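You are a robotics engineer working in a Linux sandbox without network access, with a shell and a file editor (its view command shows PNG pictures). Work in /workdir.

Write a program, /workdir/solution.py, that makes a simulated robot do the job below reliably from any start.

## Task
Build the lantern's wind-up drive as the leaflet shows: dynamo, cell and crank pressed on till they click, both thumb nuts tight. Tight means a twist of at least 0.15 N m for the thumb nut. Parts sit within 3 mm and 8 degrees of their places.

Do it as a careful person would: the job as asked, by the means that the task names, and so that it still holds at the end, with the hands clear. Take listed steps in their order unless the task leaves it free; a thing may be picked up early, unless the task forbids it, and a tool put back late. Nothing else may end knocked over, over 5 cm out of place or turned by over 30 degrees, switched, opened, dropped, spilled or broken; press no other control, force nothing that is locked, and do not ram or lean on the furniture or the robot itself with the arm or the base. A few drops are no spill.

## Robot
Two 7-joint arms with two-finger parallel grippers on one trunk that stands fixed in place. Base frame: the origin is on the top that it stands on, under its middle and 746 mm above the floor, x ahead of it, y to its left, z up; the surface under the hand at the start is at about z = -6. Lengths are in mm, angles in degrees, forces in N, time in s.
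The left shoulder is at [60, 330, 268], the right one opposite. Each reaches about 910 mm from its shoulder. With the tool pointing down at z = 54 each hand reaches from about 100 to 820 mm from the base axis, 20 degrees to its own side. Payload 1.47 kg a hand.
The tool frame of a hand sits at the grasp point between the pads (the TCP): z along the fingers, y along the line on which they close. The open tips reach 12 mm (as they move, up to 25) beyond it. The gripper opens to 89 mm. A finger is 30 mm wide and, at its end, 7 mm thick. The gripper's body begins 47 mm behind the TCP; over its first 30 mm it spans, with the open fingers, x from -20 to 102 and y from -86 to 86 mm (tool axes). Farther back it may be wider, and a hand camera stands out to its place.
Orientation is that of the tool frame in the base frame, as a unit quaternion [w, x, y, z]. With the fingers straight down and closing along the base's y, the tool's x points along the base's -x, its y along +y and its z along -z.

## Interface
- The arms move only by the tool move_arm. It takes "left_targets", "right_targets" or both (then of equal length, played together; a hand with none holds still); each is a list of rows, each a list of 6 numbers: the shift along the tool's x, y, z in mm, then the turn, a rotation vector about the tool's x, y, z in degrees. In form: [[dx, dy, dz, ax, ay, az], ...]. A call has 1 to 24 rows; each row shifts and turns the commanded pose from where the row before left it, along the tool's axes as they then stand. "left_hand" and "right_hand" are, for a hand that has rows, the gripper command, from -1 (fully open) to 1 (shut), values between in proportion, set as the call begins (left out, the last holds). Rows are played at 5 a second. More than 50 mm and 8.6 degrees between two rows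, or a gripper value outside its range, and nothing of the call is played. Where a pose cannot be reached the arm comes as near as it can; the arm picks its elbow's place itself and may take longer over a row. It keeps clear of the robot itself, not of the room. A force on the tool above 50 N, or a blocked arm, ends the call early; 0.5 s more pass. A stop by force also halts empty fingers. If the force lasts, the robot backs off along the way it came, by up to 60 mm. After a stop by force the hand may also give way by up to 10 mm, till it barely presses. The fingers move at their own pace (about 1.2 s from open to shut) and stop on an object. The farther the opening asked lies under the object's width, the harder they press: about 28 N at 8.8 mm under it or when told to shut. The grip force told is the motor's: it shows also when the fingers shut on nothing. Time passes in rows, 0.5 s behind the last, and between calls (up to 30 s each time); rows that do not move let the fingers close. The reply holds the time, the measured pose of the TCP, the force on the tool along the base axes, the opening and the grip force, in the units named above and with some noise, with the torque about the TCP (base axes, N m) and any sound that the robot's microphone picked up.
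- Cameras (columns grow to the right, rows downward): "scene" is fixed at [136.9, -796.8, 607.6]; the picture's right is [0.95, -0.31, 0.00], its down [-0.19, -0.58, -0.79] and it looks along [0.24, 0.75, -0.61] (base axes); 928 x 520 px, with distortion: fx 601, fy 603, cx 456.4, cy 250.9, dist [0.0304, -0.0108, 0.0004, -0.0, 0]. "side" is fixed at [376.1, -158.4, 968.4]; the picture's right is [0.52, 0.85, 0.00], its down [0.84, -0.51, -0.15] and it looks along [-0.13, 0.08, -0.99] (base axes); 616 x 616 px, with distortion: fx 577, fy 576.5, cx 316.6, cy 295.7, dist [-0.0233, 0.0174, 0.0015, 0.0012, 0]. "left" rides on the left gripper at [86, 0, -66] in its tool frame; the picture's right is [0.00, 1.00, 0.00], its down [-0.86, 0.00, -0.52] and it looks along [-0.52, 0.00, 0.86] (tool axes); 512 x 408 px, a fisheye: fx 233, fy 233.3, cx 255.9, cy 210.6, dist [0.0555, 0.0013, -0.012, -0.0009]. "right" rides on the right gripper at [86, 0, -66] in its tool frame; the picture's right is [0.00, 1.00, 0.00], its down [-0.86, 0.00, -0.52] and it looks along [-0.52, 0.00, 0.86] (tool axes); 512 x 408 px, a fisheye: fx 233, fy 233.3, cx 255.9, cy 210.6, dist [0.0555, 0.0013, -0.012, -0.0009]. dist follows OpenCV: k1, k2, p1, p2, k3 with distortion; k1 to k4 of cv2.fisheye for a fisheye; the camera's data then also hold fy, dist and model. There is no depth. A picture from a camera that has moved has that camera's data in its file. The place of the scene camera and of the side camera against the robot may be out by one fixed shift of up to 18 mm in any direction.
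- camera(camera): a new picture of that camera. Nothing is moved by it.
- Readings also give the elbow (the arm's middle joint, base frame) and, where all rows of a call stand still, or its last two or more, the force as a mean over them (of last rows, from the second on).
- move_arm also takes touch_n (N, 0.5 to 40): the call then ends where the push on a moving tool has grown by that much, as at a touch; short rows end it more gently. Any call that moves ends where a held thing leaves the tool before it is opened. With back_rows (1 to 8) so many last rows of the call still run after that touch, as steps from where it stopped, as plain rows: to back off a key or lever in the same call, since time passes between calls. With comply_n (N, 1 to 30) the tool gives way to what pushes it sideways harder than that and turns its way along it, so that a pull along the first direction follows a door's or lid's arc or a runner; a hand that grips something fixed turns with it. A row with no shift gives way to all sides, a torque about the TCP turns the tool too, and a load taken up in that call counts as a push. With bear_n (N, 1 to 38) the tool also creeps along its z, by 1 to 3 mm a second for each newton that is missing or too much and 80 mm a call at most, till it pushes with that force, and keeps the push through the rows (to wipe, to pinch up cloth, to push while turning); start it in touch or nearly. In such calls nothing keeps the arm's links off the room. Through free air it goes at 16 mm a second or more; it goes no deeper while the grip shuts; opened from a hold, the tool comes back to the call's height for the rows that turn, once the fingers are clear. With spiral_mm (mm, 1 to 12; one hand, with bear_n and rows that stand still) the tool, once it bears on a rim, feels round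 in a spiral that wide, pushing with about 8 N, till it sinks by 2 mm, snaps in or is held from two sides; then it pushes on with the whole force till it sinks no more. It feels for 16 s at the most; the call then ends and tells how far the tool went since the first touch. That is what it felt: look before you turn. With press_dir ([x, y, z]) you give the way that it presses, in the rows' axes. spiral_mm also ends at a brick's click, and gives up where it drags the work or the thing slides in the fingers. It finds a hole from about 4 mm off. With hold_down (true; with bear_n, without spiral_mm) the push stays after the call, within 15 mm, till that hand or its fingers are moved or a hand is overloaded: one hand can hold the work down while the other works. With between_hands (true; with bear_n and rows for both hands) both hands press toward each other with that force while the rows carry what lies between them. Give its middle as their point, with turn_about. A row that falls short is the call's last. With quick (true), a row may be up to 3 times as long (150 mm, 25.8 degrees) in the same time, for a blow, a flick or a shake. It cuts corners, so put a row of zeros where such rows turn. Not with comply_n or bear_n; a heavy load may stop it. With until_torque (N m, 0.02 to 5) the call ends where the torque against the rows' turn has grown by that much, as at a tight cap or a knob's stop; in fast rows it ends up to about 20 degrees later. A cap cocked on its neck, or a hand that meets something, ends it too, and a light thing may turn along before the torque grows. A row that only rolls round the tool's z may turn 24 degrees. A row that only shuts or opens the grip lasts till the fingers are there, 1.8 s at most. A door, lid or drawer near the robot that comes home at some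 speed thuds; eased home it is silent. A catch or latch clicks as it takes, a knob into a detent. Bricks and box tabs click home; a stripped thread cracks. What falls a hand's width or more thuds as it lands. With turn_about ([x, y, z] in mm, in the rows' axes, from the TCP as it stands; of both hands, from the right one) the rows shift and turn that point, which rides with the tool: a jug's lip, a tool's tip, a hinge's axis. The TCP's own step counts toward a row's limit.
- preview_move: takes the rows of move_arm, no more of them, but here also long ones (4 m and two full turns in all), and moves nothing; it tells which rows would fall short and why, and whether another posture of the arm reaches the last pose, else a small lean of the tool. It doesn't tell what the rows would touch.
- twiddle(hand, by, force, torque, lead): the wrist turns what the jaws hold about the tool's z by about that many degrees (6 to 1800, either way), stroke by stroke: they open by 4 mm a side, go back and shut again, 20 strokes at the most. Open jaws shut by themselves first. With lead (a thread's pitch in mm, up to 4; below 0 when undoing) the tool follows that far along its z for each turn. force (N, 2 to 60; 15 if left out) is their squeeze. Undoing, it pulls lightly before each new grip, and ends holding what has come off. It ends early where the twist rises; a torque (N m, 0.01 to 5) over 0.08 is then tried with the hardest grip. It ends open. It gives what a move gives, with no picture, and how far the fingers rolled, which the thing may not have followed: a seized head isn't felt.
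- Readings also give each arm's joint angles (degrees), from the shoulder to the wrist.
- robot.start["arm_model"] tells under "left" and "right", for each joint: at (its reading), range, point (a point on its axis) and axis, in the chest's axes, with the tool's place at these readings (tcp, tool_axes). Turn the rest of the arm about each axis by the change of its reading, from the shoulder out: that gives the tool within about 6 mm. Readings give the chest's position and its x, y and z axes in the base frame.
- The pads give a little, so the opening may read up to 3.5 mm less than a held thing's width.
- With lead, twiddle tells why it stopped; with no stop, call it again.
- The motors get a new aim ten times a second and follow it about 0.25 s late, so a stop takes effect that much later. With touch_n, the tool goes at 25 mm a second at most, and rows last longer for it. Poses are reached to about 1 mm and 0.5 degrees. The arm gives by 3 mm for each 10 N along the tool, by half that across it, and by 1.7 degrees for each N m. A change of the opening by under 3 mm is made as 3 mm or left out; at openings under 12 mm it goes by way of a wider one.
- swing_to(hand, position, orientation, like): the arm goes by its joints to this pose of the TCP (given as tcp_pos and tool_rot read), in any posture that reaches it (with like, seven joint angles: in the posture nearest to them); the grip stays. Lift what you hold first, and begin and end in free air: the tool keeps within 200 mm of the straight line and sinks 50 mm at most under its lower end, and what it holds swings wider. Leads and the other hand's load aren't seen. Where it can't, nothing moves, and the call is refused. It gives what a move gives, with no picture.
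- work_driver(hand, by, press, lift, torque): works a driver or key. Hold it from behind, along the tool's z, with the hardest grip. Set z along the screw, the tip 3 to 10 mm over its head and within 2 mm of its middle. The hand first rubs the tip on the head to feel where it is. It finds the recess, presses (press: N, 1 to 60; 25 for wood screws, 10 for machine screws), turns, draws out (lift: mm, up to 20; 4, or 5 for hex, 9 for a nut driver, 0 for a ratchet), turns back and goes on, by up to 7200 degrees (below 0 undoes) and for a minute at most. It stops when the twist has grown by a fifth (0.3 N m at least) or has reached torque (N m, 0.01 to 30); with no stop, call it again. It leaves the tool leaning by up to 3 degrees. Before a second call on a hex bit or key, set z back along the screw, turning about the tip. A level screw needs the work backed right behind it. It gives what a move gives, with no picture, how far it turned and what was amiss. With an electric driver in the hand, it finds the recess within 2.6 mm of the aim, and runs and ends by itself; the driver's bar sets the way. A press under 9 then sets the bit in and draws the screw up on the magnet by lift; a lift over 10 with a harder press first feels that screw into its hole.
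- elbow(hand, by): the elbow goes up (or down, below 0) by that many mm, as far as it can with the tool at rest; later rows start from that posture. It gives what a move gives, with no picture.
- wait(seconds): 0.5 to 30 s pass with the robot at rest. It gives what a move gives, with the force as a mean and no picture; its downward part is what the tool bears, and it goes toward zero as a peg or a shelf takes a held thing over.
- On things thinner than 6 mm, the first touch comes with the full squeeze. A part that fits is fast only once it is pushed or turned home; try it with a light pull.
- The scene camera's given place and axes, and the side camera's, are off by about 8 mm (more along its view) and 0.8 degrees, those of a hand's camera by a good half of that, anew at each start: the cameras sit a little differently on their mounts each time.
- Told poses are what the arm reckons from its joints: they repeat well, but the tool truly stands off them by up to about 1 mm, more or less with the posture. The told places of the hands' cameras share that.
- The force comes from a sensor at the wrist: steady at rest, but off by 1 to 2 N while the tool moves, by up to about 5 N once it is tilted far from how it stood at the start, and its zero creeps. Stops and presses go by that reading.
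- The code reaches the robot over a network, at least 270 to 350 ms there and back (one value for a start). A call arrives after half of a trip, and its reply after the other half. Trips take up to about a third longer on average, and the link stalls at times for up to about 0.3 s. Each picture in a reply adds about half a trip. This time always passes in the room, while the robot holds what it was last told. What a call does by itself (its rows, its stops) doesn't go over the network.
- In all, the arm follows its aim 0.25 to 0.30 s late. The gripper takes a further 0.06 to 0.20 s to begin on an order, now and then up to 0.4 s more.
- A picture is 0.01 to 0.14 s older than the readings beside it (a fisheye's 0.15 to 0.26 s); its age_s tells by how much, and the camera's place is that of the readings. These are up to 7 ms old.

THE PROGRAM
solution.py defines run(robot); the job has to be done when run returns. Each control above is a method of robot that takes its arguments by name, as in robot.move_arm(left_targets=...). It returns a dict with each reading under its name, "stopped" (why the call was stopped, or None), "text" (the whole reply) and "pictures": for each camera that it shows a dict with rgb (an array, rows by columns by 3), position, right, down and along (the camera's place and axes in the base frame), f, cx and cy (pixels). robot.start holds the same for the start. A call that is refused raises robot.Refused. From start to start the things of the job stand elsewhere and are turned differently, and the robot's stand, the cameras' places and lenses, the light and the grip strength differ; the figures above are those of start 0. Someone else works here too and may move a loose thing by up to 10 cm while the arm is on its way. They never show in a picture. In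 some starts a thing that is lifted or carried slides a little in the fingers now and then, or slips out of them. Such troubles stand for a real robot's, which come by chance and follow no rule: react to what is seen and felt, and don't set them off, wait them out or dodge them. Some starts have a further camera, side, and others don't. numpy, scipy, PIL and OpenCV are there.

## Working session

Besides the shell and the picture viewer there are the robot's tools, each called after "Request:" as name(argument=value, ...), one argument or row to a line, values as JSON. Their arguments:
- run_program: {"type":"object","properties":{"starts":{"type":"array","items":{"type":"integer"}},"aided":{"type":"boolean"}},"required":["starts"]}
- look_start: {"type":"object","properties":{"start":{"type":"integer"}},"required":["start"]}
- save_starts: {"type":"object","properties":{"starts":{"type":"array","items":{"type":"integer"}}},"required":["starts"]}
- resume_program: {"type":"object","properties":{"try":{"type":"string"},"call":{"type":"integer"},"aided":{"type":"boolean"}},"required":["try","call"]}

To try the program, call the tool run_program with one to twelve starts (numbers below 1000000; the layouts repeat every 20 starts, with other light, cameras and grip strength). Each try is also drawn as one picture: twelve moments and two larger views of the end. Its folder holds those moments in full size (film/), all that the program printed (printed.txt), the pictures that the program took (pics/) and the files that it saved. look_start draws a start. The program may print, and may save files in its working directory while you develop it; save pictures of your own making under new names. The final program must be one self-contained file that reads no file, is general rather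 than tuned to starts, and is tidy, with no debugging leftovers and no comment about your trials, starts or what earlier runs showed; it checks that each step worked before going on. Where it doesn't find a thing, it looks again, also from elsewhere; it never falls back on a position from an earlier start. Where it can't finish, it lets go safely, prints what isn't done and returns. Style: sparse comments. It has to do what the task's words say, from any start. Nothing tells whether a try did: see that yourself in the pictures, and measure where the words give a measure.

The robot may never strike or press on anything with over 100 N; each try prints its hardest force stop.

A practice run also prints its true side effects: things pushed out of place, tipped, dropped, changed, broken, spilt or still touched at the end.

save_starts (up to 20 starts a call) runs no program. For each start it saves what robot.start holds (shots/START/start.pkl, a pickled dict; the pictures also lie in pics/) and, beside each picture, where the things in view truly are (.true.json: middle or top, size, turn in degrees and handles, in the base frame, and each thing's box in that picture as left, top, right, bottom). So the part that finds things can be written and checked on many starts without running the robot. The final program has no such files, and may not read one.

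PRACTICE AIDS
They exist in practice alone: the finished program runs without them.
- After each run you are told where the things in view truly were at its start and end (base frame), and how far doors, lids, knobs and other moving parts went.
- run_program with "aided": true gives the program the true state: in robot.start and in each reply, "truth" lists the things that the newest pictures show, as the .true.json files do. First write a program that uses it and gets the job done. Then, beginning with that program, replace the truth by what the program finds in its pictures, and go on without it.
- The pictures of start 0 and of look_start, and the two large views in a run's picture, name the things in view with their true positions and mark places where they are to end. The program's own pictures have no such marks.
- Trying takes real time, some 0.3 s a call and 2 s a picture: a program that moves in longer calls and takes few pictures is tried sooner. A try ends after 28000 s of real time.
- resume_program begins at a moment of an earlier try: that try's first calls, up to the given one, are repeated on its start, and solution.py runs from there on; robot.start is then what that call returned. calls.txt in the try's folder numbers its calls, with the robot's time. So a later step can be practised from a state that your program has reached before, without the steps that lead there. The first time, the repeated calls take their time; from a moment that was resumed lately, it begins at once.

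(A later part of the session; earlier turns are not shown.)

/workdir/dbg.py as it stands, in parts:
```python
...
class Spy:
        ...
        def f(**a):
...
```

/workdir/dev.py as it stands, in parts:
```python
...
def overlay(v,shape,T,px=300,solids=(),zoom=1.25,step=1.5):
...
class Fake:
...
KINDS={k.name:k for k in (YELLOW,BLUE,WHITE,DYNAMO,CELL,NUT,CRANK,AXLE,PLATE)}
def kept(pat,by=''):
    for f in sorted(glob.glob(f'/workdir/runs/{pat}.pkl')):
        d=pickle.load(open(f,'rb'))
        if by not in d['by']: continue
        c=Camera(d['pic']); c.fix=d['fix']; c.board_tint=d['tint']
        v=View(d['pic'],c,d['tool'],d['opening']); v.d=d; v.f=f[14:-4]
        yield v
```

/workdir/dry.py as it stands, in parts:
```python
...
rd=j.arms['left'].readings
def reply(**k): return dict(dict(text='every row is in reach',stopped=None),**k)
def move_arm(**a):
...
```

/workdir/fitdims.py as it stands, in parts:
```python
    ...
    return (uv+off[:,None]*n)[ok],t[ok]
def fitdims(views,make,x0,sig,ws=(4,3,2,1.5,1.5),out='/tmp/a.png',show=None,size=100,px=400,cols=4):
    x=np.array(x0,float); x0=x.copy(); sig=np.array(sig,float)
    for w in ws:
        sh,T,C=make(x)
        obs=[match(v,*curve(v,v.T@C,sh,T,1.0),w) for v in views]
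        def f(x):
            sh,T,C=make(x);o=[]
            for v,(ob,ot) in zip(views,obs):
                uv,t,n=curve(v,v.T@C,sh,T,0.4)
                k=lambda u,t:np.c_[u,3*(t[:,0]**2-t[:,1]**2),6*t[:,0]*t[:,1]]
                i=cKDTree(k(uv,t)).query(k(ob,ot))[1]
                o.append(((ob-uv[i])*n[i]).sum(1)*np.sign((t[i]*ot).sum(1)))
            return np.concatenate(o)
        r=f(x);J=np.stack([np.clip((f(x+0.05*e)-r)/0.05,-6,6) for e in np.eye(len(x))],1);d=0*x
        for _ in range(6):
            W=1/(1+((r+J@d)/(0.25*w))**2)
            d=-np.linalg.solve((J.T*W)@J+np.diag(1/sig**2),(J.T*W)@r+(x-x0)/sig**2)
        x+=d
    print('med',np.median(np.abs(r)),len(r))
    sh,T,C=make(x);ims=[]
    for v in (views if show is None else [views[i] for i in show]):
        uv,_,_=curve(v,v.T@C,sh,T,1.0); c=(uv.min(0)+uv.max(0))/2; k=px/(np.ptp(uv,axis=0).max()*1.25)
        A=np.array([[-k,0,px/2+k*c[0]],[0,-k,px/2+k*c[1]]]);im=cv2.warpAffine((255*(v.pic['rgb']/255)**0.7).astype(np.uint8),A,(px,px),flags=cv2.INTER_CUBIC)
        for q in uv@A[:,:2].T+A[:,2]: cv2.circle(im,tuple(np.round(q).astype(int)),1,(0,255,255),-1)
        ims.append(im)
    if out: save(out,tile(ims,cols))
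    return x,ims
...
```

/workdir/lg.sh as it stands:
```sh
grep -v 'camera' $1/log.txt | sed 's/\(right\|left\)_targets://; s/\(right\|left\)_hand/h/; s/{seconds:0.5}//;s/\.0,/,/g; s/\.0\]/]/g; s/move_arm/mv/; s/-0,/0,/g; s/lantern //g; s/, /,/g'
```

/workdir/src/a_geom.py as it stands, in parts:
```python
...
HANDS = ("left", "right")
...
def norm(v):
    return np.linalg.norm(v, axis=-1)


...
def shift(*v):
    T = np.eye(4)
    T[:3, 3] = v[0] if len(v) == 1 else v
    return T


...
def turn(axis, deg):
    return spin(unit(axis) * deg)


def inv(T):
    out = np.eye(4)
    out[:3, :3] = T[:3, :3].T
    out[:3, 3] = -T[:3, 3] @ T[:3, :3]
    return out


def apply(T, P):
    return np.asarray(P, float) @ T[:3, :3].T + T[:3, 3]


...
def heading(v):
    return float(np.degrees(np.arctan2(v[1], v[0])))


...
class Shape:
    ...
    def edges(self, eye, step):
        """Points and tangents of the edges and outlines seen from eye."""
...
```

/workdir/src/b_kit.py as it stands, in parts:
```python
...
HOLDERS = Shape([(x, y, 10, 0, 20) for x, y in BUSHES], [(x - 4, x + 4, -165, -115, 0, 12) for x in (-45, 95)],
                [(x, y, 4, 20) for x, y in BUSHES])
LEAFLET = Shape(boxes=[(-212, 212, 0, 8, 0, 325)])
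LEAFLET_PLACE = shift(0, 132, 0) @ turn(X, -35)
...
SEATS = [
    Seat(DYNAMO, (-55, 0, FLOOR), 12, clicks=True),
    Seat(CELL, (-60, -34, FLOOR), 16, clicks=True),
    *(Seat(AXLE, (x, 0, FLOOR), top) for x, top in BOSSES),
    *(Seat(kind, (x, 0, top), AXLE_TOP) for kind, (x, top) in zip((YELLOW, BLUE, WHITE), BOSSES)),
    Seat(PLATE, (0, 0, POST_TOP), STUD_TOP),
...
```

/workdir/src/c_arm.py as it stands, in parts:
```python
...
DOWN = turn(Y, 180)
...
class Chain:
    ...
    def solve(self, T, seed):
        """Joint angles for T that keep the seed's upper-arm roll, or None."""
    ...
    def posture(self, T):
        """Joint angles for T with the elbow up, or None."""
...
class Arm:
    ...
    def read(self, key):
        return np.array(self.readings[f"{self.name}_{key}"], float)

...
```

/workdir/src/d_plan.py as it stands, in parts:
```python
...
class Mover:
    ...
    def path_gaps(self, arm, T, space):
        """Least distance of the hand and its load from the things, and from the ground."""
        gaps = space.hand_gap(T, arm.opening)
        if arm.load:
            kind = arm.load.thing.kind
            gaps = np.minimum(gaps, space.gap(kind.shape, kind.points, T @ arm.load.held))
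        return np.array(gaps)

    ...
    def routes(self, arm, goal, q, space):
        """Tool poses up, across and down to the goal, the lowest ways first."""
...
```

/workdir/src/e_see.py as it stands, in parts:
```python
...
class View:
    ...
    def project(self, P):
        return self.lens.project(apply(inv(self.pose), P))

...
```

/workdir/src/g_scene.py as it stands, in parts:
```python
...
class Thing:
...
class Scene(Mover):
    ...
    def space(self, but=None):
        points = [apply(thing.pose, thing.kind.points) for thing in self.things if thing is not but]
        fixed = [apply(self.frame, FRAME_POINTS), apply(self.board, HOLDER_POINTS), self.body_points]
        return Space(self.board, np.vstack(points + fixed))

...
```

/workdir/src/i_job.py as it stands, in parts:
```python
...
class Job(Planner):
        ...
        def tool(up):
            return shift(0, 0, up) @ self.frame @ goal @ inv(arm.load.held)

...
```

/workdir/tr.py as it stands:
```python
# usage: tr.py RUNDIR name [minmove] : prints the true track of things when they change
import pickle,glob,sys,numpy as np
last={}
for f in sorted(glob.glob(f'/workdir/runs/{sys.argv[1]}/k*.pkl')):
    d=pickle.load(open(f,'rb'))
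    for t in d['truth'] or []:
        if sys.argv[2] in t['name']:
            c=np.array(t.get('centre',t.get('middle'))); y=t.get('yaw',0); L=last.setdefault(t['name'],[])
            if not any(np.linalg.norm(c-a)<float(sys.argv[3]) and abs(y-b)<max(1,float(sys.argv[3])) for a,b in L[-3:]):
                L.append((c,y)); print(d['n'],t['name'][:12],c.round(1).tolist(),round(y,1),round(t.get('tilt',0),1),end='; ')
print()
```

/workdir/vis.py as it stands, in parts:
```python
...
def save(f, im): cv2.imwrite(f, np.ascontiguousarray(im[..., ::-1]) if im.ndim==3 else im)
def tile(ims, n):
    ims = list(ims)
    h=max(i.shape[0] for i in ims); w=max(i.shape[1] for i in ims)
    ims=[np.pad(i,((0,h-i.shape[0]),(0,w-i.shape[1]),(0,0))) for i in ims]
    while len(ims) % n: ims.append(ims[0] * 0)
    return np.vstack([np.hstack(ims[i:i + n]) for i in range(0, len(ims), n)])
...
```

```bash
cd /workdir && cat > seg.sh <<'E'
# seg.sh RUN from to
sh lg.sh runs/$1 | awk -v a=$2 -v b=$3 '{n=($1=="##")?substr($2,2)+0:$1+0} n>=a && n<=b' | grep -v 'every row is in reach' | sed 's/ M\[[^]]*\]//; s/ HEARD.*//; s/stopped in row \([0-9]*\) ([a-z]* hand):/r\1/' | cut -c1-${4:-230}
E
sh seg.sh 011_start1 676 712
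```

```text
676 r mv {[-53.9,88.5,-35.5,0,0,0.1]} t1623.4 p[221.5,-107.8,103.2] F[-0.2,0.8,0.3] o88.8 g0.0 
## @677 inspect crank 0.50 [294.62,-193.50,13.88] 89.34 [0.08,-0.35,-0.64] -1.23
678 r mv {[0,0,0,0,0,0],h:0.34} t1646.9 p[221.5,-107.7,103.2] F[-0.2,1,0.5] o29.6 g0.1 
680 r mv {[56.3,-105,39.3,-0.5,-0.2,29.5]} t1649.8 p[302.9,-192,62.6] F[-0.5,0.8,0] o29.6 g0.1 
## @681 plan crank right False [1.52,1.74,0.22] lean 0.66 6.25 left 90.00
## @681 pregrasp crank 193 0.34 [-0.36,0.76,0.00]
682 r mv {touch_n:5,[-0.8,0,7.7,0.1,0,-0]} t1651.6 p[303.4,-190.9,54.7] F[-0.2,0.9,-0.1] o29.6 g0.2 
683 r mv {touch_n:5,[0.4,-0.5,22,0.1,0,-0]} t1653.5 p[303.4,-191.6,33.3] F[-0.3,1.2,0.1] o29.6 g0.0 
684 r mv {[0,0,0,0,0,0],h:1.0} t1655.7 p[303.4,-191.6,33.4] F[-0.2,1.2,0.4] o16.0 g27.9 
687 r mv {[53.8,-37.5,-42.4,0.7,6.3,-0]} t1658.8 p[301.4,-260.2,77.3] F[-0.3,0.9,0] o0.0 g22.2 r6 the held thing left the tool; the commanded pose is now the measured one
## @687 TROUBLE the crank slipped out
688 r wait  t1660.1 p[301.1,-260,77.5] F[-0.3,1.1,-0.2] o0.0 g22.5 
690 r mv {[12.1,-0.2,-117.8,0,0,0]} t1663.3 p[301.1,-260,196.4] F[-0.2,0.9,-0.4] o0.0 g22.8 
691 r mv {[0,0,0,0,0,0],h:-1.0} t1665.6 p[301.1,-259.9,196] F[-0.2,0.9,-0.3] o88.8 g0.0 
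693 r mv {[-107.1,-143.3,-12.8,2.7,-3.9,-90]} t1670.2 p[440.8,-122.1,199.4] F[-0.7,1.4,-0.2] o88.8 g0.0 
## @694 frame 1174 0.43 [-0.05,-0.24] -0.04
696 r mv {[-24.1,160.9,-3.9,-0.2,0,29.9]} t1673.6 p[304.8,-213.4,203.7] F[-0.6,0.7,0.2] o88.8 g0.1 
699 r mv {[8.9,11.1,0,0.1,-0.1,60]} t1678.2 p[293.7,-221.6,204] F[-0.3,1.1,-0.2] o88.8 g0.1 
702 r mv {[-104.1,-46.5,64.5,-1,0,-120]} t1683.9 p[296.6,-99,140.4] F[-0.2,1.3,-0.2] o88.8 g0.0 
## @703 identify crank 0.54 [[306.54,-232.95,13.95],95.76]
705 r mv {[-127.8,368.9,-129.5,-0.1,0,-50.6]} t1713.9 p[291.9,-560,270.5] F[-0.3,1.1,-0.2] o88.8 g0.1 
707 l mv {[510,82.7,3.7,6.5,-1.5,18.3]} t1719.8 p[519.2,117.4,230.4] F[0.5,1.7,1.3] o57.9 g0.6 
708 l mv {[235.1,312.6,138.3,-5.3,3.4,11.4]} t1724.9 p[317.1,-204.9,67.2] F[0.6,0.3,0.5] o57.6 g0.1 
711 l mv {[-47,27.9,-0.1,-0.2,-0.7,-90]} t1731.3 p[256,-200.7,66.5] F[0.7,0,0.2] o57.6 g0.0 
```

```bash
cd /workdir && ls runs/011_start1 runs/011_start1/film | grep -v '^k0' | tr '\n' ' '; sed -n '707,709p' runs/011_start1/calls.txt | cut -c1-300; cat > /tmp/s.py <<'E'
exec(open('dev.py').read())
ims=[]
for v in kept('011_start1/k00[0-7]*'):
    B=v.d['board']
    if v.d['n'] in (6,9,42,45):
        im=v.img.astype(np.uint8).copy()
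        P,_=LEAFLET.edges(apply(inv(B@LEAFLET_PLACE),v.eye),5); 
        for q in v.project(apply(B@LEAFLET_PLACE,P)): cv2.circle(im,tuple(np.round(q).astype(int)),1,(255,0,255),-1)
        ims.append(im[::-1,::-1])
save('/tmp/a.png',tile(ims,2))
E
python3 - < /tmp/s.py
```

```text
runs/011_start1: calls.txt film film.png log.txt pics printed.txt solution.py  runs/011_start1/film: 00_0s.png 01_53s.png 02_88s.png 03_179s.png 04_283s.png 05_439s.png 06_604s.png 07_828s.png 08_1068s.png 09_1329s.png 10_1583s.png 11_1926s.png 707 1719.8 s move_arm
708 1724.9 s move_arm
709 1725.2 s camera
```

View /tmp/a.png

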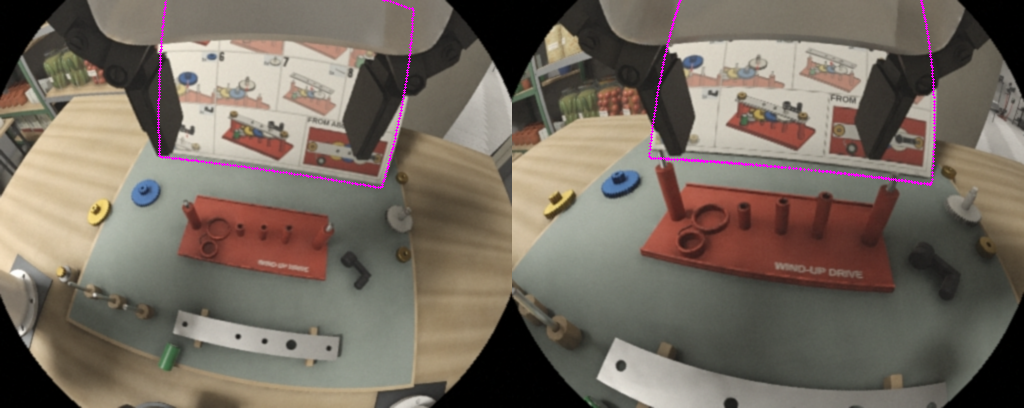

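```bash
cd /workdir && cat >> dev.py <<'E'
def put(arm,T,q=None,op=None):
    q=arm.chain.posture(T) if q is None else arm.chain.solve(T,q)
    arm.readings.update({arm.name+'_tcp_pos':T[:3,3],arm.name+'_tool_rot':np.roll(Rot.from_matrix(T[:3,:3]).as_quat(),1),arm.name+'_joint angles':q}); arm.aim=T
    if op is not None: arm.readings[arm.name+'_opening']=op
def job_at(v):
    j=Job(Fake(int(v.f.split('start')[1].split('/')[0])%20)); d=v.d
    j.frame,j.board=d['frame'],d['board']; j.levels={h:j.board[2,3] for h in HANDS}
    for k,T,s in d['things']:
        t=Thing(KINDS[k],T); t.seat=None if s is None else SEATS[s]; j.things.append(t)
    put(j.arms[d['hand']],d['tool'],op=d['opening'])
    return j
E
cat > /tmp/s.py <<'E'
exec(open('dev.py').read())
v=next(kept('011_start1/k0709')); j=job_at(v); arm=j.arms['left']
put(arm,shift(290,560,270)@turn(Z,135)@DOWN,op=58); sp=j.space(); q=j.posture(arm,[v.tool],sp)[1]
print(arm.joints,q)
for T in next(j.routes(arm,v.tool,q,sp))[::4]: print(T[:3,3],-T[:3,0],T[:3,2],j.path_gaps(arm,T,sp))
print([t for t in v.d['truth'] if 'leaf' in t['name']])
E
python3 - < /tmp/s.py; sh lg.sh runs/011_start1 | grep ' l mv' | awk '$1>400 && $1<708' | tail -4 | cut -c1-200
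```

```text
[-44.95 -29.87   0.   137.76  -0.    72.11 -89.96] [ 64.38  34.28   0.    96.8   -0.21  48.87 -10.54]
[290. 560. 270.] [-0.71  0.71  0.  ] [-0.  0. -1.] [ 20.   251.42]
[338.08 536.48 272.08] [-0.68  0.74  0.  ] [-0.  0. -1.] [ 20.  253.5]
[384.22 503.75 272.52] [-0.65  0.76  0.  ] [-0.  0. -1.] [ 20.   253.93]
[426.61 461.84 271.28] [-0.62  0.79  0.  ] [-0.  0. -1.] [ 20.   252.68]
[463.41 411.12 268.35] [-0.58  0.81  0.  ] [ 0.  0. -1.] [ 20.   249.74]
[492.8  352.38 263.7 ] [-0.55  0.83  0.  ] [ 0.  0. -1.] [ 20.   245.09]
[513.09 286.77 257.35] [-0.52  0.86  0.  ] [ 0.  0. -1.] [ 20.   231.14]
[522.79 215.81 249.3 ] [-0.48  0.88  0.  ] [ 0.  0. -1.] [ 20.   221.67]
[520.68 141.33 239.58] [-0.45  0.89  0.  ] [ 0.  0. -1.] [ 13.53 211.93]
[505.87  65.44 228.21] [-0.41  0.91  0.  ] [ 0.  0. -1.] [ 20.   200.56]
[477.9   -9.55 215.23] [-0.37  0.93  0.  ] [ 0.  0. -1.] [ 20.   187.57]
[436.73 -81.22 200.7 ] [-0.34  0.94  0.  ] [ 0.  0. -1.] [ 20.   173.03]
[ 382.83 -147.13  184.67] [-0.3   0.95 -0.  ] [ 0.  0. -1.] [ 20.   156.99]
[ 317.1 -204.9  167.2] [-0.26  0.97 -0.  ] [ 0.  0. -1.] [ 20.   139.52]
[{'name': 'leaflet', 'centre': [535.0, -225.0, 139.0], 'size': [420.0, 193.0, 265.0], 'yaw': -85.0, 'tilt': 0, 'foot_top_z': [6.0, 272.0]}]
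707 l mv {[510,82.7,3.7,6.5,-1.5,18.3]} t1719.8 p[519.2,117.4,230.4] F[0.5,1.7,1.3] M[0.03,0.1,0.06] o57.9 g0.6 
```

```bash
cd /workdir && cat > /tmp/s.py <<'E'
exec(open('dev.py').read())
for s in (1,0,2,3,13,14):
  last={}
  for v in kept(f'011_start{s}/k*'):
    for t in v.d['truth']:
        if t['name'] in('leaflet','project board'):
            if t['name'] not in last or norm(np.subtract(t['centre'],last[t['name']]))>2.5: print(v.d['n'],t['name'][:4],t['centre'],t['size'],end='; '); last[t['name']]=t['centre']
  print()
ims=[v.img.astype(np.uint8)[::-1,::-1] for v in kept('011_start1/k0[67]*') if v.d['n'] in (694,703,709,712)]
save('/tmp/a.png',tile(ims,2))
E
python3 - < /tmp/s.py | sed 's/\.0//g; s/, /,/g'
```

```text
6 proj [381,-41,12] [520,530,29]; 6 leaf [544,-28,139] [420,193,265]; 79 leaf [523,251,-211] [420,193,265]; 84 leaf [544,-28,139] [420,193,265]; 96 proj [360,239,-342] [660,530,21]; 100 proj [381,-41,12] [520,530,29]; 155 leaf [523,251,-211] [420,193,265]; 159 leaf [544,-28,139] [420,193,265]; 159 leaf [523,251,-211] [420,193,265]; 162 leaf [544,-28,139] [420,193,265]; 171 proj [360,239,-342] [660,530,21]; 175 proj [381,-40,12] [520,530,29]; 300 leaf [523,251,-211] [420,193,265]; 303 proj [360,239,-342] [660,530,21]; 308 proj [381,-40,12] [520,530,29]; 308 leaf [544,-28,139] [420,193,265]; 308 leaf [523,251,-211] [420,193,265]; 312 leaf [544,-28,139] [420,193,265]; 312 leaf [523,251,-211] [420,193,265]; 316 leaf [544,-28,139] [420,193,265]; 316 leaf [523,251,-211] [420,193,265]; 320 leaf [544,-28,139] [420,193,265]; 335 leaf [523,251,-211] [420,193,265]; 339 leaf [544,-28,139] [420,193,265]; 339 leaf [523,251,-211] [420,193,265]; 342 leaf [544,-28,139] [420,193,265]; 342 leaf [523,251,-211] [420,193,265]; 346 leaf [544,-28,139] [420,193,265]; 346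 leaf [523,251,-211] [420,193,265]; 350 leaf [544,-28,139] [420,193,265]; 350 leaf [523,251,-211] [420,193,265]; 354 leaf [544,-28,139] [420,193,265]; 709 leaf [535,-225,139] [420,193,265]; 
6 proj [456,-146,8] [520,530,29]; 6 leaf [619,-137,136] [420,193,265]; 717 leaf [622,-134,136] [420,193,265]; 
8 proj [387,13,12] [520,530,29]; 8 leaf [550,-4,139] [420,193,265]; 
5 proj [428,-90,10] [520,530,29]; 5 leaf [592,-97,137] [420,193,265]; 653 leaf [594,-91,137] [420,193,265]; 
8 proj [419,118,8] [520,530,29]; 8 leaf [581,136,136] [420,193,265]; 
7 leaf [518,-32,138] [420,193,265]; 7 proj [356,-12,11] [520,530,29]; 1098 leaf [524,-40,138] [420,193,265]; 
```

View /tmp/a.png

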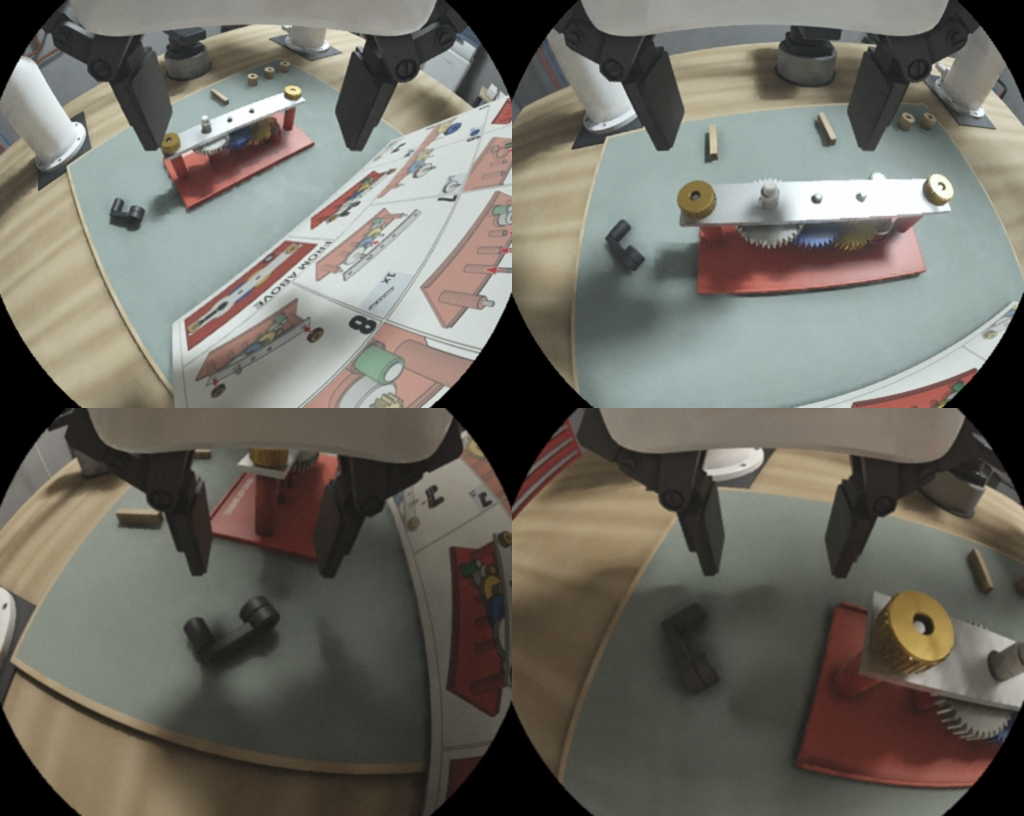

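```bash
cd /workdir && sh seg.sh 011_start0 708 717 150; sh seg.sh 011_start3 640 653 150;  sh seg.sh 011_start14 1089 1098 150
```

```text
708 l mv {[-238.8,-298.7,-143.3,6.2,-5.8,-9]} t1462.1 p[558.2,-95.9,198] F[0.5,-0.9,-0.1] o33.5 g0.0 
709 l mv {[-337.4,-134.5,-66.4,0.4,-6.5,-12.6]} t1466.6 p[591.5,262.4,265] F[0.7,-1.7,0.1] o33.5 g0.2 
710 l mv {[-425.8,98.7,3.2,-5.5,-0.4,-22.3]} t1471.1 p[289.1,560.4,267.4] F[0.7,-1.1,0.2] o33.5 g0.0 
711 l mv {[0.9,-0.4,-2.6,-0.1,-0.2,-0]} t1472.2 p[290.1,559.8,270.5] F[0.8,-1.3,0.3] o33.5 g0.1 
713 r mv {[62,-74.4,206.8,0,0,0.2]} t1475.7 p[280.5,-464.5,61.7] F[-0.7,-0.5,1.1] o33.5 g0.1 
716 r mv {[94.8,-1.1,-35.1,0.2,0.2,-59.9]} t1480.1 p[309.2,-373.1,97.5] F[-0.8,-0.5,0.8] o33.5 g0.1 
641 l mv {[61.2,84.7,-24.6,-59.6,46.4,76.3]} t1547.4 p[421.1,-297.7,78.5] F[0.4,-0.3,0.2] o52.9 g28.2 
642 l mv {touch_n:4,[-33,0.4,11.2,0.1,0.1,0.2]} t1549.7 p[420.5,-297.9,43.1] F[0.6,-0.6,0] o52.9 g27.3 
643 l mv {touch_n:4,[-7,0,2.6,0,0.1,0.1]} t1552.0 p[420.5,-298.2,35.8] F[0.4,-0.6,0.1] o52.9 g27.6 
644 l mv {[0,0,0,0,0,0],h:-0.42} t1553.6 p[420.5,-298.1,35.9] F[0.3,-0.6,0.3] o63.7 g0.1 
645 l mv {[54.3,0,-18.8,0,0,0]} t1555.7 p[420,-297.9,92.8] F[0.5,-0.6,0.3] o63.7 g0.0 
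647 l mv {[172.8,-307.2,65.3,28.2,-16,15]} t1563.3 p[612.3,-34,290] F[0.7,-0.4,0.3] o63.7 g0.1 
648 l mv {[-166.5,-296.3,138.9,8.4,-36.4,18.2]} t1567.5 p[611.8,331,298] F[0.4,-0.7,-0.2] o63.7 g0.1 
649 l mv {[-368.9,-16.6,108.5,-39.3,-5,31.7]} t1571.6 p[292.3,559.3,271.6] F[0.5,-0.7,0.6] o63.7 g0.1 
650 l mv {[-2.1,1.2,1.6,-0.5,-0.3,-0.4]} t1572.7 p[290.4,560.4,269.6] F[0.5,-0.8,0.5] o63.7 g0.1 
652 r mv {[261.6,-62.8,190.5,0,0,-0.1]} t1576.5 p[429.3,-333.5,73.3] F[0.3,-0.2,-0.3] o33.5 g0.0 
1089 r mv {touch_n:4,[-7.2,-1,2.5,-0.2,-0.2,-0]} t2736.0 p[303.1,202.5,38.2] F[0.2,-0.1,0.5] o52.8 g26.7 
1090 r mv {[0,0,0,0,0,0],h:-0.42} t2737.4 p[303.6,203,37.7] F[0,0,0.2] o62.8 g0.0 
1091 r mv {[53.9,0,-20,0,0,0]} t2739.5 p[303.4,203.1,95.6] F[0.1,-0.1,0] o62.8 g0.0 
1093 r mv {[124.6,361.4,169.8,-35.6,-36.3,-29.9]} t2748.8 p[525.3,-154.1,272.1] F[-2.7,0.9,0.5] o62.8 g0.5 
1094 r mv {[-379.6,176.7,193.6,41.9,-17.4,-40.7]} t2753.8 p[290.7,-558.5,273.3] F[0.1,-0.1,-0.4] o62.8 g0.2 
1095 r mv {[-1.6,0.5,3.3,0.3,0,0.2]} t2755.0 p[290.4,-559.3,270.1] F[0.1,-0.2,-0.1] o62.8 g0.1 
1097 l mv {[246.3,211.5,193.7,0,0,-0.2]} t2759.5 p[309.9,236.2,76.3] F[-0.9,-0.9,-0.5] o33.5 g0.1 
```

```bash
cd /workdir && for s in 0 1 5 13; do echo == $s; for n in $(grep 'held thing left' runs/011_start$s/log.txt | cut -d' ' -f1); do sh seg.sh 011_start$s $((n-8)) $n 135 | grep -v 'pregrasp\|touch_n:5\|TROUBLE' | sed -n '/plan/,$p' | sed 's/the held thing.*/SLIP/; s/{\[0,0,0,0,0,0\],h:1.0}/shut/'; done; done
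```

```text
== 0
== 1
## @442 plan thumb nut right True [0.00,0.00,1.76] lean 0.00 0.00 left 0.00
445 r mv shut t850.3 p[491.6,-287.9,33.1] F[0.4,0.4,-0.1] o23.2 g28.2 
448 r mv {[-282.7,268.7,-84.8,0.1,0.2,-64]} t854.5 p[393.5,-34.2,123.7] F[0.3,0.4,-0.3] o0.0 g18.5 r13 SLIP
## @681 plan crank right False [1.52,1.74,0.22] lean 0.66 6.25 left 90.00
684 r mv shut t1655.7 p[303.4,-191.6,33.4] F[-0.2,1.2,0.4] o16.0 g27.9 
687 r mv {[53.8,-37.5,-42.4,0.7,6.3,-0]} t1658.8 p[301.4,-260.2,77.3] F[-0.3,0.9,0] o0.0 g22.2 r6 SLIP
== 5
## @358 plan white gear right True [0.00,0.01,0.00] lean 0.00 0.00 left 0.00
361 r mv shut t651.4 p[419.5,-278.5,32] F[-0.1,0,0.6] o49.2 g27.2 
364 r mv {[-121,42.6,-81.4,0,0,17.8]} t655.0 p[359.6,-163.4,112.7] F[0.4,-0.2,0.4] o27.6 g1.0 r8 SLIP
== 13
## @97 plan dynamo left True [0.00,0.07,1.79] lean 0.00 0.00 left 0.00
100 l mv shut t228.3 p[170.4,49.8,39.3] F[0,0.5,0.4] o27.6 g27.3 
103 l mv {[212.6,55.4,-25,-1.4,1.3,-66.4]} t231.4 p[195.2,53.8,107.4] F[0,0.2,0.2] o0.0 g22.8 r5 SLIP
## @175 plan cell left False [2.01,0.15,0.68] lean 20.00 44.89 left 25.11
178 l mv shut t371.8 p[457.6,118.7,33] F[0.2,0.2,-0.4] o17.6 g27.8 
181 l mv {[227.7,-55.4,-105.1,-9.7,-55.4,-44.8]} t376.4 p[393.6,-3.6,108.3] F[-0.4,-0.3,-0.5] o0.0 g21.0 r11 SLIP
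## @375 plan yellow gear left True [0.00,0.17,0.00] lean 0.00 0.00 left 0.00
378 l mv shut t753.5 p[415.3,328,28.3] F[0.9,-0.3,0.1] o48.9 g27.5 
381 l mv {[-4.5,197.6,-81.8,-0.2,0.1,98.3]} t756.8 p[410.1,268.5,109.7] F[1,-0.2,-0.1] o19.2 g1.4 heard: thud | r8 SLIP
## @445 plan blue gear left True [3.00,0.27,0.07] lean 20.00 20.00 left 0.00
448 l mv shut t886.5 p[234.1,337.9,31.4] F[1.1,-0.3,0.2] o49.1 g27.1 
451 l mv {[201.2,138.4,-157.6,23.1,-1.1,64.5]} t889.5 p[292.5,285.7,111] F[1.4,-0.4,0] o15.3 g1.4 r6 SLIP
## @513 plan white gear right True [0.00,0.79,0.13] lean 17.47 0.00 left 0.00
516 r mv shut t1014.5 p[373.4,-158,25] F[0.6,0.5,-0.7] o49.1 g26.7 
519 r mv {[-248.5,-8.1,-40.4,-1.3,17.7,-6]} t1017.5 p[383.8,-51.8,109.5] F[0.6,0.3,-0.5] o16.4 g1.3 r6 SLIP
```

```bash
cd /workdir && cat > nt.sh <<'E'
# notes only: nt.sh RUN from to
sh seg.sh $1 $2 $3 200 | grep '##\|REFUSED' | grep -v "${4:-pregrasp}" | sed 's/^## //; s/\(\.[0-9]\)0\b/\1/g' | tr '\n' ';'; echo
E
sh nt.sh 011_start0 470 640 'pregrasp\|frame'; sh seg.sh 011_start0 470 767 | grep -B3 'SLIP\|left the tool\|slipped' | cut -c1-200 | head; echo; sh seg.sh 011_start4 315 345 180
```

```text
@477 seated thumb nut [60,0.65] [-0.0,0.01,-0.7] 75.0;@487 twists 0.02 [0.0,0.11,0.12,0.23,0.25];@490 seated thumb nut [60,0.61] [-0.01,0.01,-0.24] 75.0;@501 inspect thumb nut 0.96 [206.86,-329.42,7.92] 2.86 [-0.56,-0.44,-0.33] -0.93;@505 plan thumb nut right False [4.0,0.0,0.3] lean 30.0 30.0 left 0.0;@525 inspect thumb nut 1.16 [288.05,-371.35,8.45] 0.71 [0.42,0.7,-0.43] -0.13;@530 plan thumb nut right False [2.0,0.01,0.06] lean 10.0 10.0 left 0.0;@549 inspect thumb nut 1.05 [287.73,-371.47,8.64] 2.18 [0.21,-0.11,0.2] -0.25;@554 plan thumb nut right False [2.0,0.16,0.07] lean 10.0 10.0 left 0.0;@574 inspect thumb nut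 1.16 [289.12,-370.24,8.79] 1.34 [-0.26,0.38,0.57] 0.07;@580 plan thumb nut right False [2.0,0.16,0.24] lean 10.0 10.0 left 0.0;@587 TROUBLE the thumb nut slipped out;@604 identify thumb nut 0.96 [[288.47,-371.29,9.21],7.97];@613 inspect thumb nut 1.08 [288.52,-371.42,8.86] 2.04 [0.05,-0.14,0.11] -0.0;@618 plan thumb nut right False [2.0,0.31,0.09] lean 10.0 10.0 left 0.0;@638 inspect thumb nut 1.14 [288.83,-371.56,8.43] 2.42 [0.48,-0.25,-1.77] -0.51;
583 r mv {[0,0,0,0,0,0],h:1.0} t1213.5 p[287.8,-370.5,32.8] F[-0.5,-0.3,1.6] o23.2 g27.5 
586 r mv {[5.7,-0.3,-24.8,0,0,0]} t1215.9 p[287.4,-371.3,59.2] F[-0.8,-0.3,0.6] o23.2 g28.4 
587 r mv {touch_n:4,[-3,-0.6,18.3,-0.2,0,0.4]} t1218.0 p[287.5,-372.4,40.1] F[-0.2,0,3.4] o0.0 g21.8 r4 TOUCH
## @587 TROUBLE the thumb nut slipped out
588 r wait  t1219.3 p[287.5,-372.4,40.1] F[0.6,-0.2,3.2] o0.0 g21.9 
590 r mv {[26.2,-0.3,-150.6,0,0,0]} t1220.8 p[286.9,-372.7,63.1] F[-0.9,-0.3,1] o0.0 g19.9 r3 the held thing left the tool; the commanded pose is now the measured one

316 l mv {[1.5,-22.1,105.6,0,0,0]} t633.7 p[347.7,-7,99.7] F[-0.7,0.3,-1] o88.8 g0.0 
319 l mv {[-37.8,57.3,0.2,0.1,0,30]} t636.9 p[301.8,-59.3,99.5] F[-0.7,-0.1,-1.1] o88.8 g0.1 
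322 l mv {[7.4,-0.4,0,-0.1,-0.3,-90.2]} t642.1 p[309.8,-55.8,99.7] F[-0.8,-0.1,-1] o88.8 g0.0 
## @323 inspect axle 0.36 [375.88,-33.16,47.01] 0.18 [-3.25,0.13,0.14] 6.36
324 l mv {[0,0,0,0,0,0],h:0.55} t645.0 p[309.8,-55.5,99.6] F[-0.8,-0.2,-1.1] o20.0 g0.1 
326 l mv {[19.9,3.2,-18.5,0.2,-0.1,81.8]} t650.1 p[331,-49.2,117.2] F[-1.1,0.1,-1.2] o20.0 g0.1 
327 l mv {[4.7,-20.8,1,0,0,86.6]} t654.5 p[353.3,-42.4,115.5] F[-0.7,0.3,-1.7] o20.0 g0.0 
328 l mv {[-21.3,-4.9,0.8,0.1,-0.2,86.6]} t658.9 p[375.2,-33.8,114.7] F[-0.9,0.2,-1] o20.0 g0.1 
## @329 plan axle left True [0.00,0.00,0.00] lean 0.00 0.00 left 0.00
## @329 pregrasp axle 54 0.08 [-0.01,0.02,-0.00]
## @329 TROUBLE the axle has moved
331 l mv {[0.2,0.3,-82.9,0,0,0]} t662.0 p[375.2,-33.5,197.5] F[-0.5,0.1,-1.1] o20.0 g0.0 
332 l elbow {by:200} t663.1 p[375.2,-33.5,197.1] F[-1.1,0.2,-1.2] o20.0 g0.1 q[13,5,37,117,-4,59,-139] left hand out of reach,approached as far as the arm can: row 1
333 l mv {[0,0,0,0,0,0],h:-1.0} t665.2 p[375.2,-33.5,197.1] F[-1.2,0.4,-1.2] o88.8 g0.1 
335 l mv {[-32.1,0.3,-8.1,0.2,-0.1,-0.1]} t666.8 p[407.7,-38.9,205.5] F[-0.9,0.2,-1.4] o88.8 g0.1 
## @336 frame 1811 0.51 [-0.02,0.01] -0.01
338 l mv {[-13.6,48.8,105.1,0,0,0.1]} t670.0 p[429,5.2,100.1] F[-0.7,0.3,-0.9] o88.8 g0.0 
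341 l mv {[-19.9,-107.7,1,0,0,-0.1]} t672.6 p[429.9,-103.8,99.9] F[-0.3,0.5,-1.1] o88.8 g0.0 
344 l mv {[-82.4,100.2,3.5,-2.2,1.3,-120.2]} t678.5 p[411.5,47.8,99.8] F[-0.9,0.4,-1.3] o88.8 g0.1 
## @345 inspect axle 0.18 [376.30,-32.55,47.01] 0.16 [0.42,0.61,0.00] 6.37
## @345 TROUBLE the axle is not where it was
```

```bash
cd /workdir && sh nt.sh 011_start4 165 315 'pregrasp\|plan\|inspect'; python3 tr.py 011_start4 axle 3; sh seg.sh 011_start4 296 308 170
```

```text
@207 frame 1295 0.53 [-1.47,0.41] 0.26;@211 entry [0.17,0.07,8.4] [-0.01,-0.07,-0.05];@213 push {} [0.33,-0.34,7.7] [-0.13,-0.07,-0.05];@214 down [0.25,-0.24,7.8] [-0.01,-0.07,0.07];@217 frame 1543 0.57 [0.26,0.44] 0.02;@217 seated cell [123,0.25] [0.0,0.0,6.26] 15.0;@223 press 16 0.7 [snap];@226 frame 1526 0.57 [0.04,-0.1] 0.04;@226 seated cell [119,0.28] [0.0,0.01,4.06] 15.0;@226 TROUBLE the cell has not clicked home;@232 frame 1836 0.52 [-0.15,0.06] -0.0;@238 press 16 0.5 [snap];@241 frame 1543 0.57 [0.73,0.32] -0.25;@241 seated cell [117,0.4] [-0.0,0.02,1.77] 15.0;@262 frame 1148 0.61 [0.31,-0.15] -0.16;@266 entry [0.63,0.06,23.88] [-0.3,0.28,0.04];@268 push {} [1.1,0.99,23.68] [-0.06,-0.18,0.04];@270 push {'spiral_mm': 2} [0.28,0.87,22.88] [0.27,0.29,0.04];@271 push {'spiral_mm': 4} [-2.94,1.89,-1.31] [-0.63,-0.19,0.04];@274 frame 1214 0.59 [0.07,0.61] -0.12;@274 seated axle [66,0.28] [0.0,-0.0,-0.45] -15.0;@298 frame 1699 0.47 [-0.57,-0.06] 0.19;@302 entry [0.63,0.37,34.06] [0.12,-0.13,0.02];@304 push {} [1.37,1.27,33.96] [-0.1,-0.25,0.02];@305 push {'spiral_mm': 2} [0.96,-2.91,-0.34] [-0.01,0.33,-0.09];@308 frame 1775 0.45 [-0.29,0.35] 0.11;@308 seated axle [54,0.14] [-0.0,-0.0,0.23] -45.0;@308 TROUBLE the axle does not sit in its place;@314 frame 1801 0.51 [-0.48,0.09] 0.03;
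6 axle [221.0, 181.0, 41.0] -86.0 0; 6 axle [224.0, 136.0, 41.0] -86.0 0; 6 axle [227.0, 91.0, 41.0] -86.0 0; 262 axle [374.0, 4.0, 80.0] -101.0 1; 274 axle [222.0, 182.0, 41.0] -86.0 0; 274 axle [225.0, 137.0, 41.0] -86.0 0; 274 axle [375.0, 8.0, 47.0] -86.0 2; 298 axle [374.0, -35.0, 90.0] -133.0 1; 308 axle [222.0, 182.0, 41.0] -86.0 0; 308 axle [369.0, -36.0, 47.0] -128.0 0; 308 axle [376.0, 7.0, 47.0] -86.0 0; 367 axle [225.0, 182.0, 41.0] -85.0 3; 371 axle [380.0, -35.0, 89.0] -66.0 2; 371 axle [370.0, -36.0, 47.0] -129.0 0; 371 axle [377.0, 8.0, 47.0] -86.0 0; 382 axle [380.0, -34.0, 47.0] -87.0 0; 382 axle [335.0, -36.0, 20.0] 76.0 83; 
296 l mv {[46.8,206,-49.1,1.7,-0.3,45.3]} t601.6 p[379.9,-33.9,126.3] F[-0.6,0.4,-1.4] o6.0 g26.9 
297 l wait  t602.9 p[379.5,-33.5,126.3] F[-0.8,0.4,-1.3] o6.0 g26.7 
## @298 frame 1699 0.47 [-0.57,-0.06] 0.19
299 l mv {touch_n:3.5,[-0.5,0.1,3.5,0.5,0,0]} t604.5 p[379.7,-33.4,122.7] F[-0.7,0.1,-1.2] o6.0 g26.9 
300 l mv {touch_n:3.5,[-0.7,0.2,2.4,-0.1,-0.1,0]} t605.8 p[378.3,-33.9,120.7] F[-0.6,0.3,-1.5] o6.0 g26.9 
301 l mv {touch_n:3.5,[0.8,-0.2,2.9,0,-0.1,0]} t607.0 p[380,-33.1,117.6] F[-0.8,0.1,-1.4] o6.0 g27.4 
302 l mv {touch_n:3.5,[-1,0.5,5,-0.4,0.3,0]} t608.9 p[379.3,-34.4,116.9] F[-0.7,0.1,-0.8] o6.0 g27.2 r5 TOUCH
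## @302 entry [0.63,0.37,34.06] [0.12,-0.13,0.02]
303 l mv {bear_n:8,[0,0,0,0,0,0]} t610.9 p[380.3,-34.9,116.8] F[-1.8,2.1,7.8] o6.0 g27.3 
304 l mv {[0,0,-3.1,0,0,0]} t611.9 p[380.1,-34.8,116.8] F[-0.7,0.5,2.4] o6.0 g27.6 
## @304 push {} [1.37,1.27,33.96] [-0.10,-0.25,0.02]
305 l mv {bear_n:8,spiral_mm:2,[0,0,0,0,0,0]} t621.2 p[376.6,-34.8,82.5] F[-1,0.7,-0.3] o6.0 g26.8 the left tool went since the first touch: [-3.7,-0.3,-34.5] | r6 it san
## @305 push {'spiral_mm': 2} [0.96,-2.91,-0.34] [-0.01,0.33,-0.09]
306 l mv {[0,0,0,0,0,0],h:0.66} t622.7 p[376.8,-35.3,82.5] F[-0.5,0,-0.9] o14.7 g0.1 
307 l mv {[-0.5,0,-57,0,0,0]} t624.5 p[376.5,-35.4,139.8] F[-0.8,0.2,-1.4] o14.7 g0.0 
## @308 frame 1775 0.45 [-0.29,0.35] 0.11
## @308 seated axle [54,0.14] [-0.00,-0.00,0.23] -45.00
## @308 TROUBLE the axle does not sit in its place
```

```bash
cd /workdir && cat > /tmp/s.py <<'E'
exec(open('dev.py').read())
for s in (0,1,2,3,4,5,13,14):
  print('==',s,end=' '); ref=None
  for v in kept(f'011_start{s}/k*'):
    if not v.d['load']: continue
    k,held=v.d['load']; K=KINDS[k]
    ts=[t for t in v.d['truth'] if k in t['name']]
    if not ts: continue
    c=apply(v.tool@held,K.middle); t=min(ts,key=lambda t:norm(c-t['centre']))
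    e=apply(inv(v.tool),t['centre'])-apply(held,K.middle)
    if v.d['by'].startswith('pick'): ref=e
    elif ref is not None:
        if norm(e-ref)>1.6 or t['tilt']>2: print(v.d['n'],k[:5],np.round(e,1),np.round(e-ref,1),t['tilt'],end='; ')
        else: print('.',end='')
  print()
E
python3 - < /tmp/s.py
```

```text
== 0 ..........
== 1 ...........760 crank [-1.   1.2 -0.2] [-1.2  0.9  0. ] 3; 
== 2 149 dynam [ 0.4 -0.  -1.4] [ 1.1  0.2 -1.1] 1; ..........638 thumb [-0.5 -0.6  0.1] [0.1 0.2 0.1] 4; .
== 3 ............
== 4 106 dynam [ 0.5  0.1 -1.4] [ 0.2 -0.3 -0.2] 4; ....
== 5 .......
== 13 .........623 thumb [-0.   0.4  2. ] [ 1.  -0.3  1.4] 0; .
== 14 ............
```

```bash
cd /workdir && cat > /tmp/s.py <<'E'
exec(open('dev.py').read())
ims=[]
for v in kept(f'011_start4/k*'):
    if not v.d['load']: continue
    k,held=v.d['load']; K=KINDS[k]
    ts=[t for t in v.d['truth'] if k in t['name']]
    c=apply(v.tool@held,K.middle); t=min(ts,key=lambda t:norm(c-t['centre']))
    print(v.d['n'],v.d['by'],k,apply(inv(v.tool),t['centre'])-apply(held,K.middle),t['tilt'],apply(held,K.middle))
    ims.append(overlay(v,K.shape,v.tool@held,250,zoom=1.8))
save('/tmp/a.png',tile(ims,6))
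E
python3 - < /tmp/s.py
```

```text
102 pick_advance dynamo [ 0.28  0.43 -1.18] 27 [ 4.37  0.   21.48]
106 mount_advance dynamo [ 0.48  0.13 -1.41] 4 [ 4.37  0.   21.48]
144 pick_advance cell [-0.16 -0.54 -0.26] 90 [11.65  0.   19.39]
173 pick_advance cell [ 3.05  0.38 -0.26] 90 [-5.93  0.   23.91]
203 pick_advance cell [-0.05 -0.31 -0.66] 1 [ 0.47 -0.   29.56]
207 mount_advance cell [ 0.74 -0.05 -0.96] 1 [ 0.47 -0.   29.56]
258 pick_advance axle [-5.83  1.34 -0.3 ] 3 [ 0.34  0.   37.88]
262 mount_advance axle [-6.07  0.4  -0.12] 1 [ 0.34  0.   37.88]
294 pick_advance axle [-5.41 -0.13 -0.28] 2 [-0.2 -0.  36.2]
298 mount_advance axle [-5.31  0.82  0.12] 1 [-0.2 -0.  36.2]
367 pick_advance axle [-0.46  0.85 -0.33] 3 [ 8.62  0.   38.6 ]
371 mount_advance axle [-0.04  1.21 -0.31] 2 [ 8.62  0.   38.6 ]
```

View /tmp/a.png

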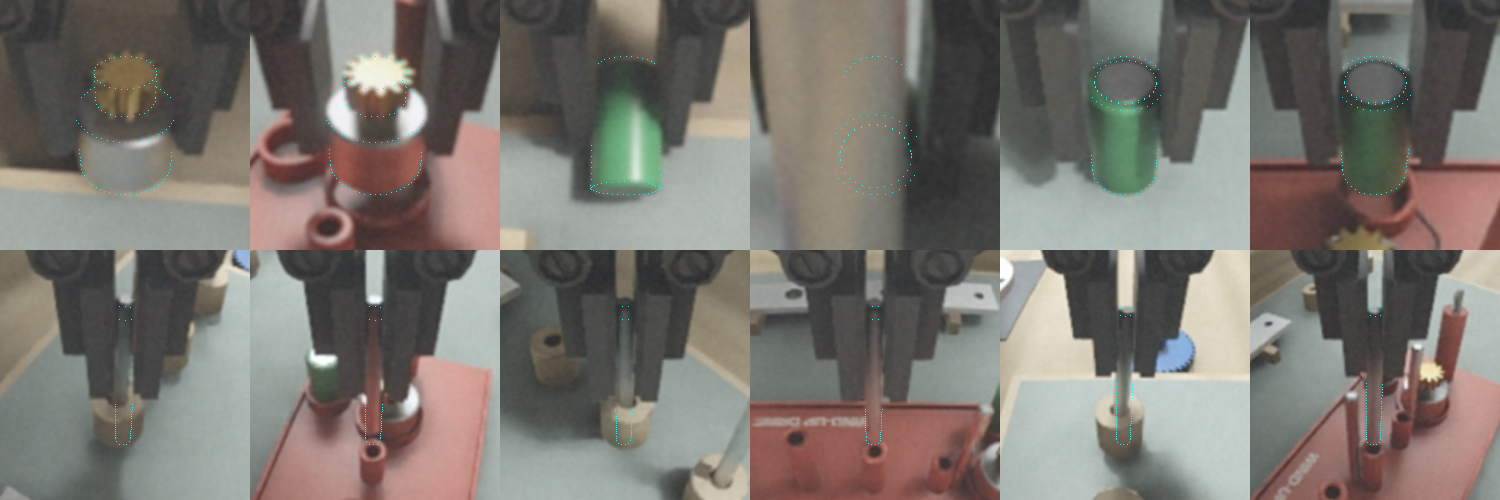

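```bash
cd /workdir && sh nt.sh 011_start4 0 295 'plan\|frame\|identify\|push\|entry\|seated\|cell\|dynamo'; cat > /tmp/s.py <<'E'
exec(open('dev.py').read())
ims=[]
for v in kept(f'011_start4/k02[45]*'):
    if v.d['n']<243 or v.d['n']>256: continue
    B=v.d['board']; ims.append(overlay(v,HOLDERS,B,380,zoom=0.9))
    print(v.d['n'],v.d['by'],v.eye,B[:3,3],heading(B[:,0]),apply(B,[-125,-140,0]))
save('/tmp/a.png',tile(ims,4))
E
python3 - < /tmp/s.py; python3 tr.py 011_start4 board 1
```

```text
@18 calib left [375.86,-23.99,8.46] -85.75 [2.4,4.61,2.62] [0.47,0.54,0.62,0.56,0.56];@35 level left True -0.82;@55 calib right [375.73,-24.01,8.6] -85.85 [-2.07,4.05,-1.3] [0.39,0.48,0.45,0.42,0.48];@73 level right True -0.55;@74 board [-0.31,7.26,-0.0];@111 down [-0.85,0.28,0.95] [0.18,0.19,0.11];@121 press 16 1.1 [];@123 press 27 0.2 [snap];@214 down [0.25,-0.24,7.8] [-0.01,-0.07,0.07];@223 press 16 0.7 [snap];@238 press 16 0.5 [snap];@250 inspect axle 0.22 [236.38,89.97,40.72] 0.24 [2.01,-1.52,0.08] 0.07;@254 pregrasp axle 70 0.45 [0.03,0.01,-0.0];@286 inspect axle 0.36 [232.33,137.74,40.67] 0.6 [1.17,1.37,0.03] -0.0;@290 pregrasp axle 70 0.23 [0.24,-0.25,0.0];CRASH Traceback (most recent call last):;
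244 look_inspect [286.2   59.71 157.95] [382.95 -23.18   7.64] -85.90076252195095 [234.38  91.49   7.64]
247 look_inspect [202.35 143.09 158.42] [382.95 -23.18   7.64] -85.90076252195095 [234.38  91.49   7.64]
250 look_inspect [289.14 120.28 158.55] [382.95 -23.18   7.64] -85.90076252195095 [234.38  91.49   7.64]
254 pick_advance [281.74  21.43 175.22] [382.95 -23.18   7.64] -85.90076252195095 [234.38  91.49   7.64]
6 project boar [441.0, -20.0, 13.0] -86.0 0; 169 project boar [421.0, 260.0, -341.0] -86.0 0; 258 project boar [441.0, -19.0, 13.0] -86.0 0; 367 project boar [442.0, -19.0, 13.0] -86.0 0; 
```

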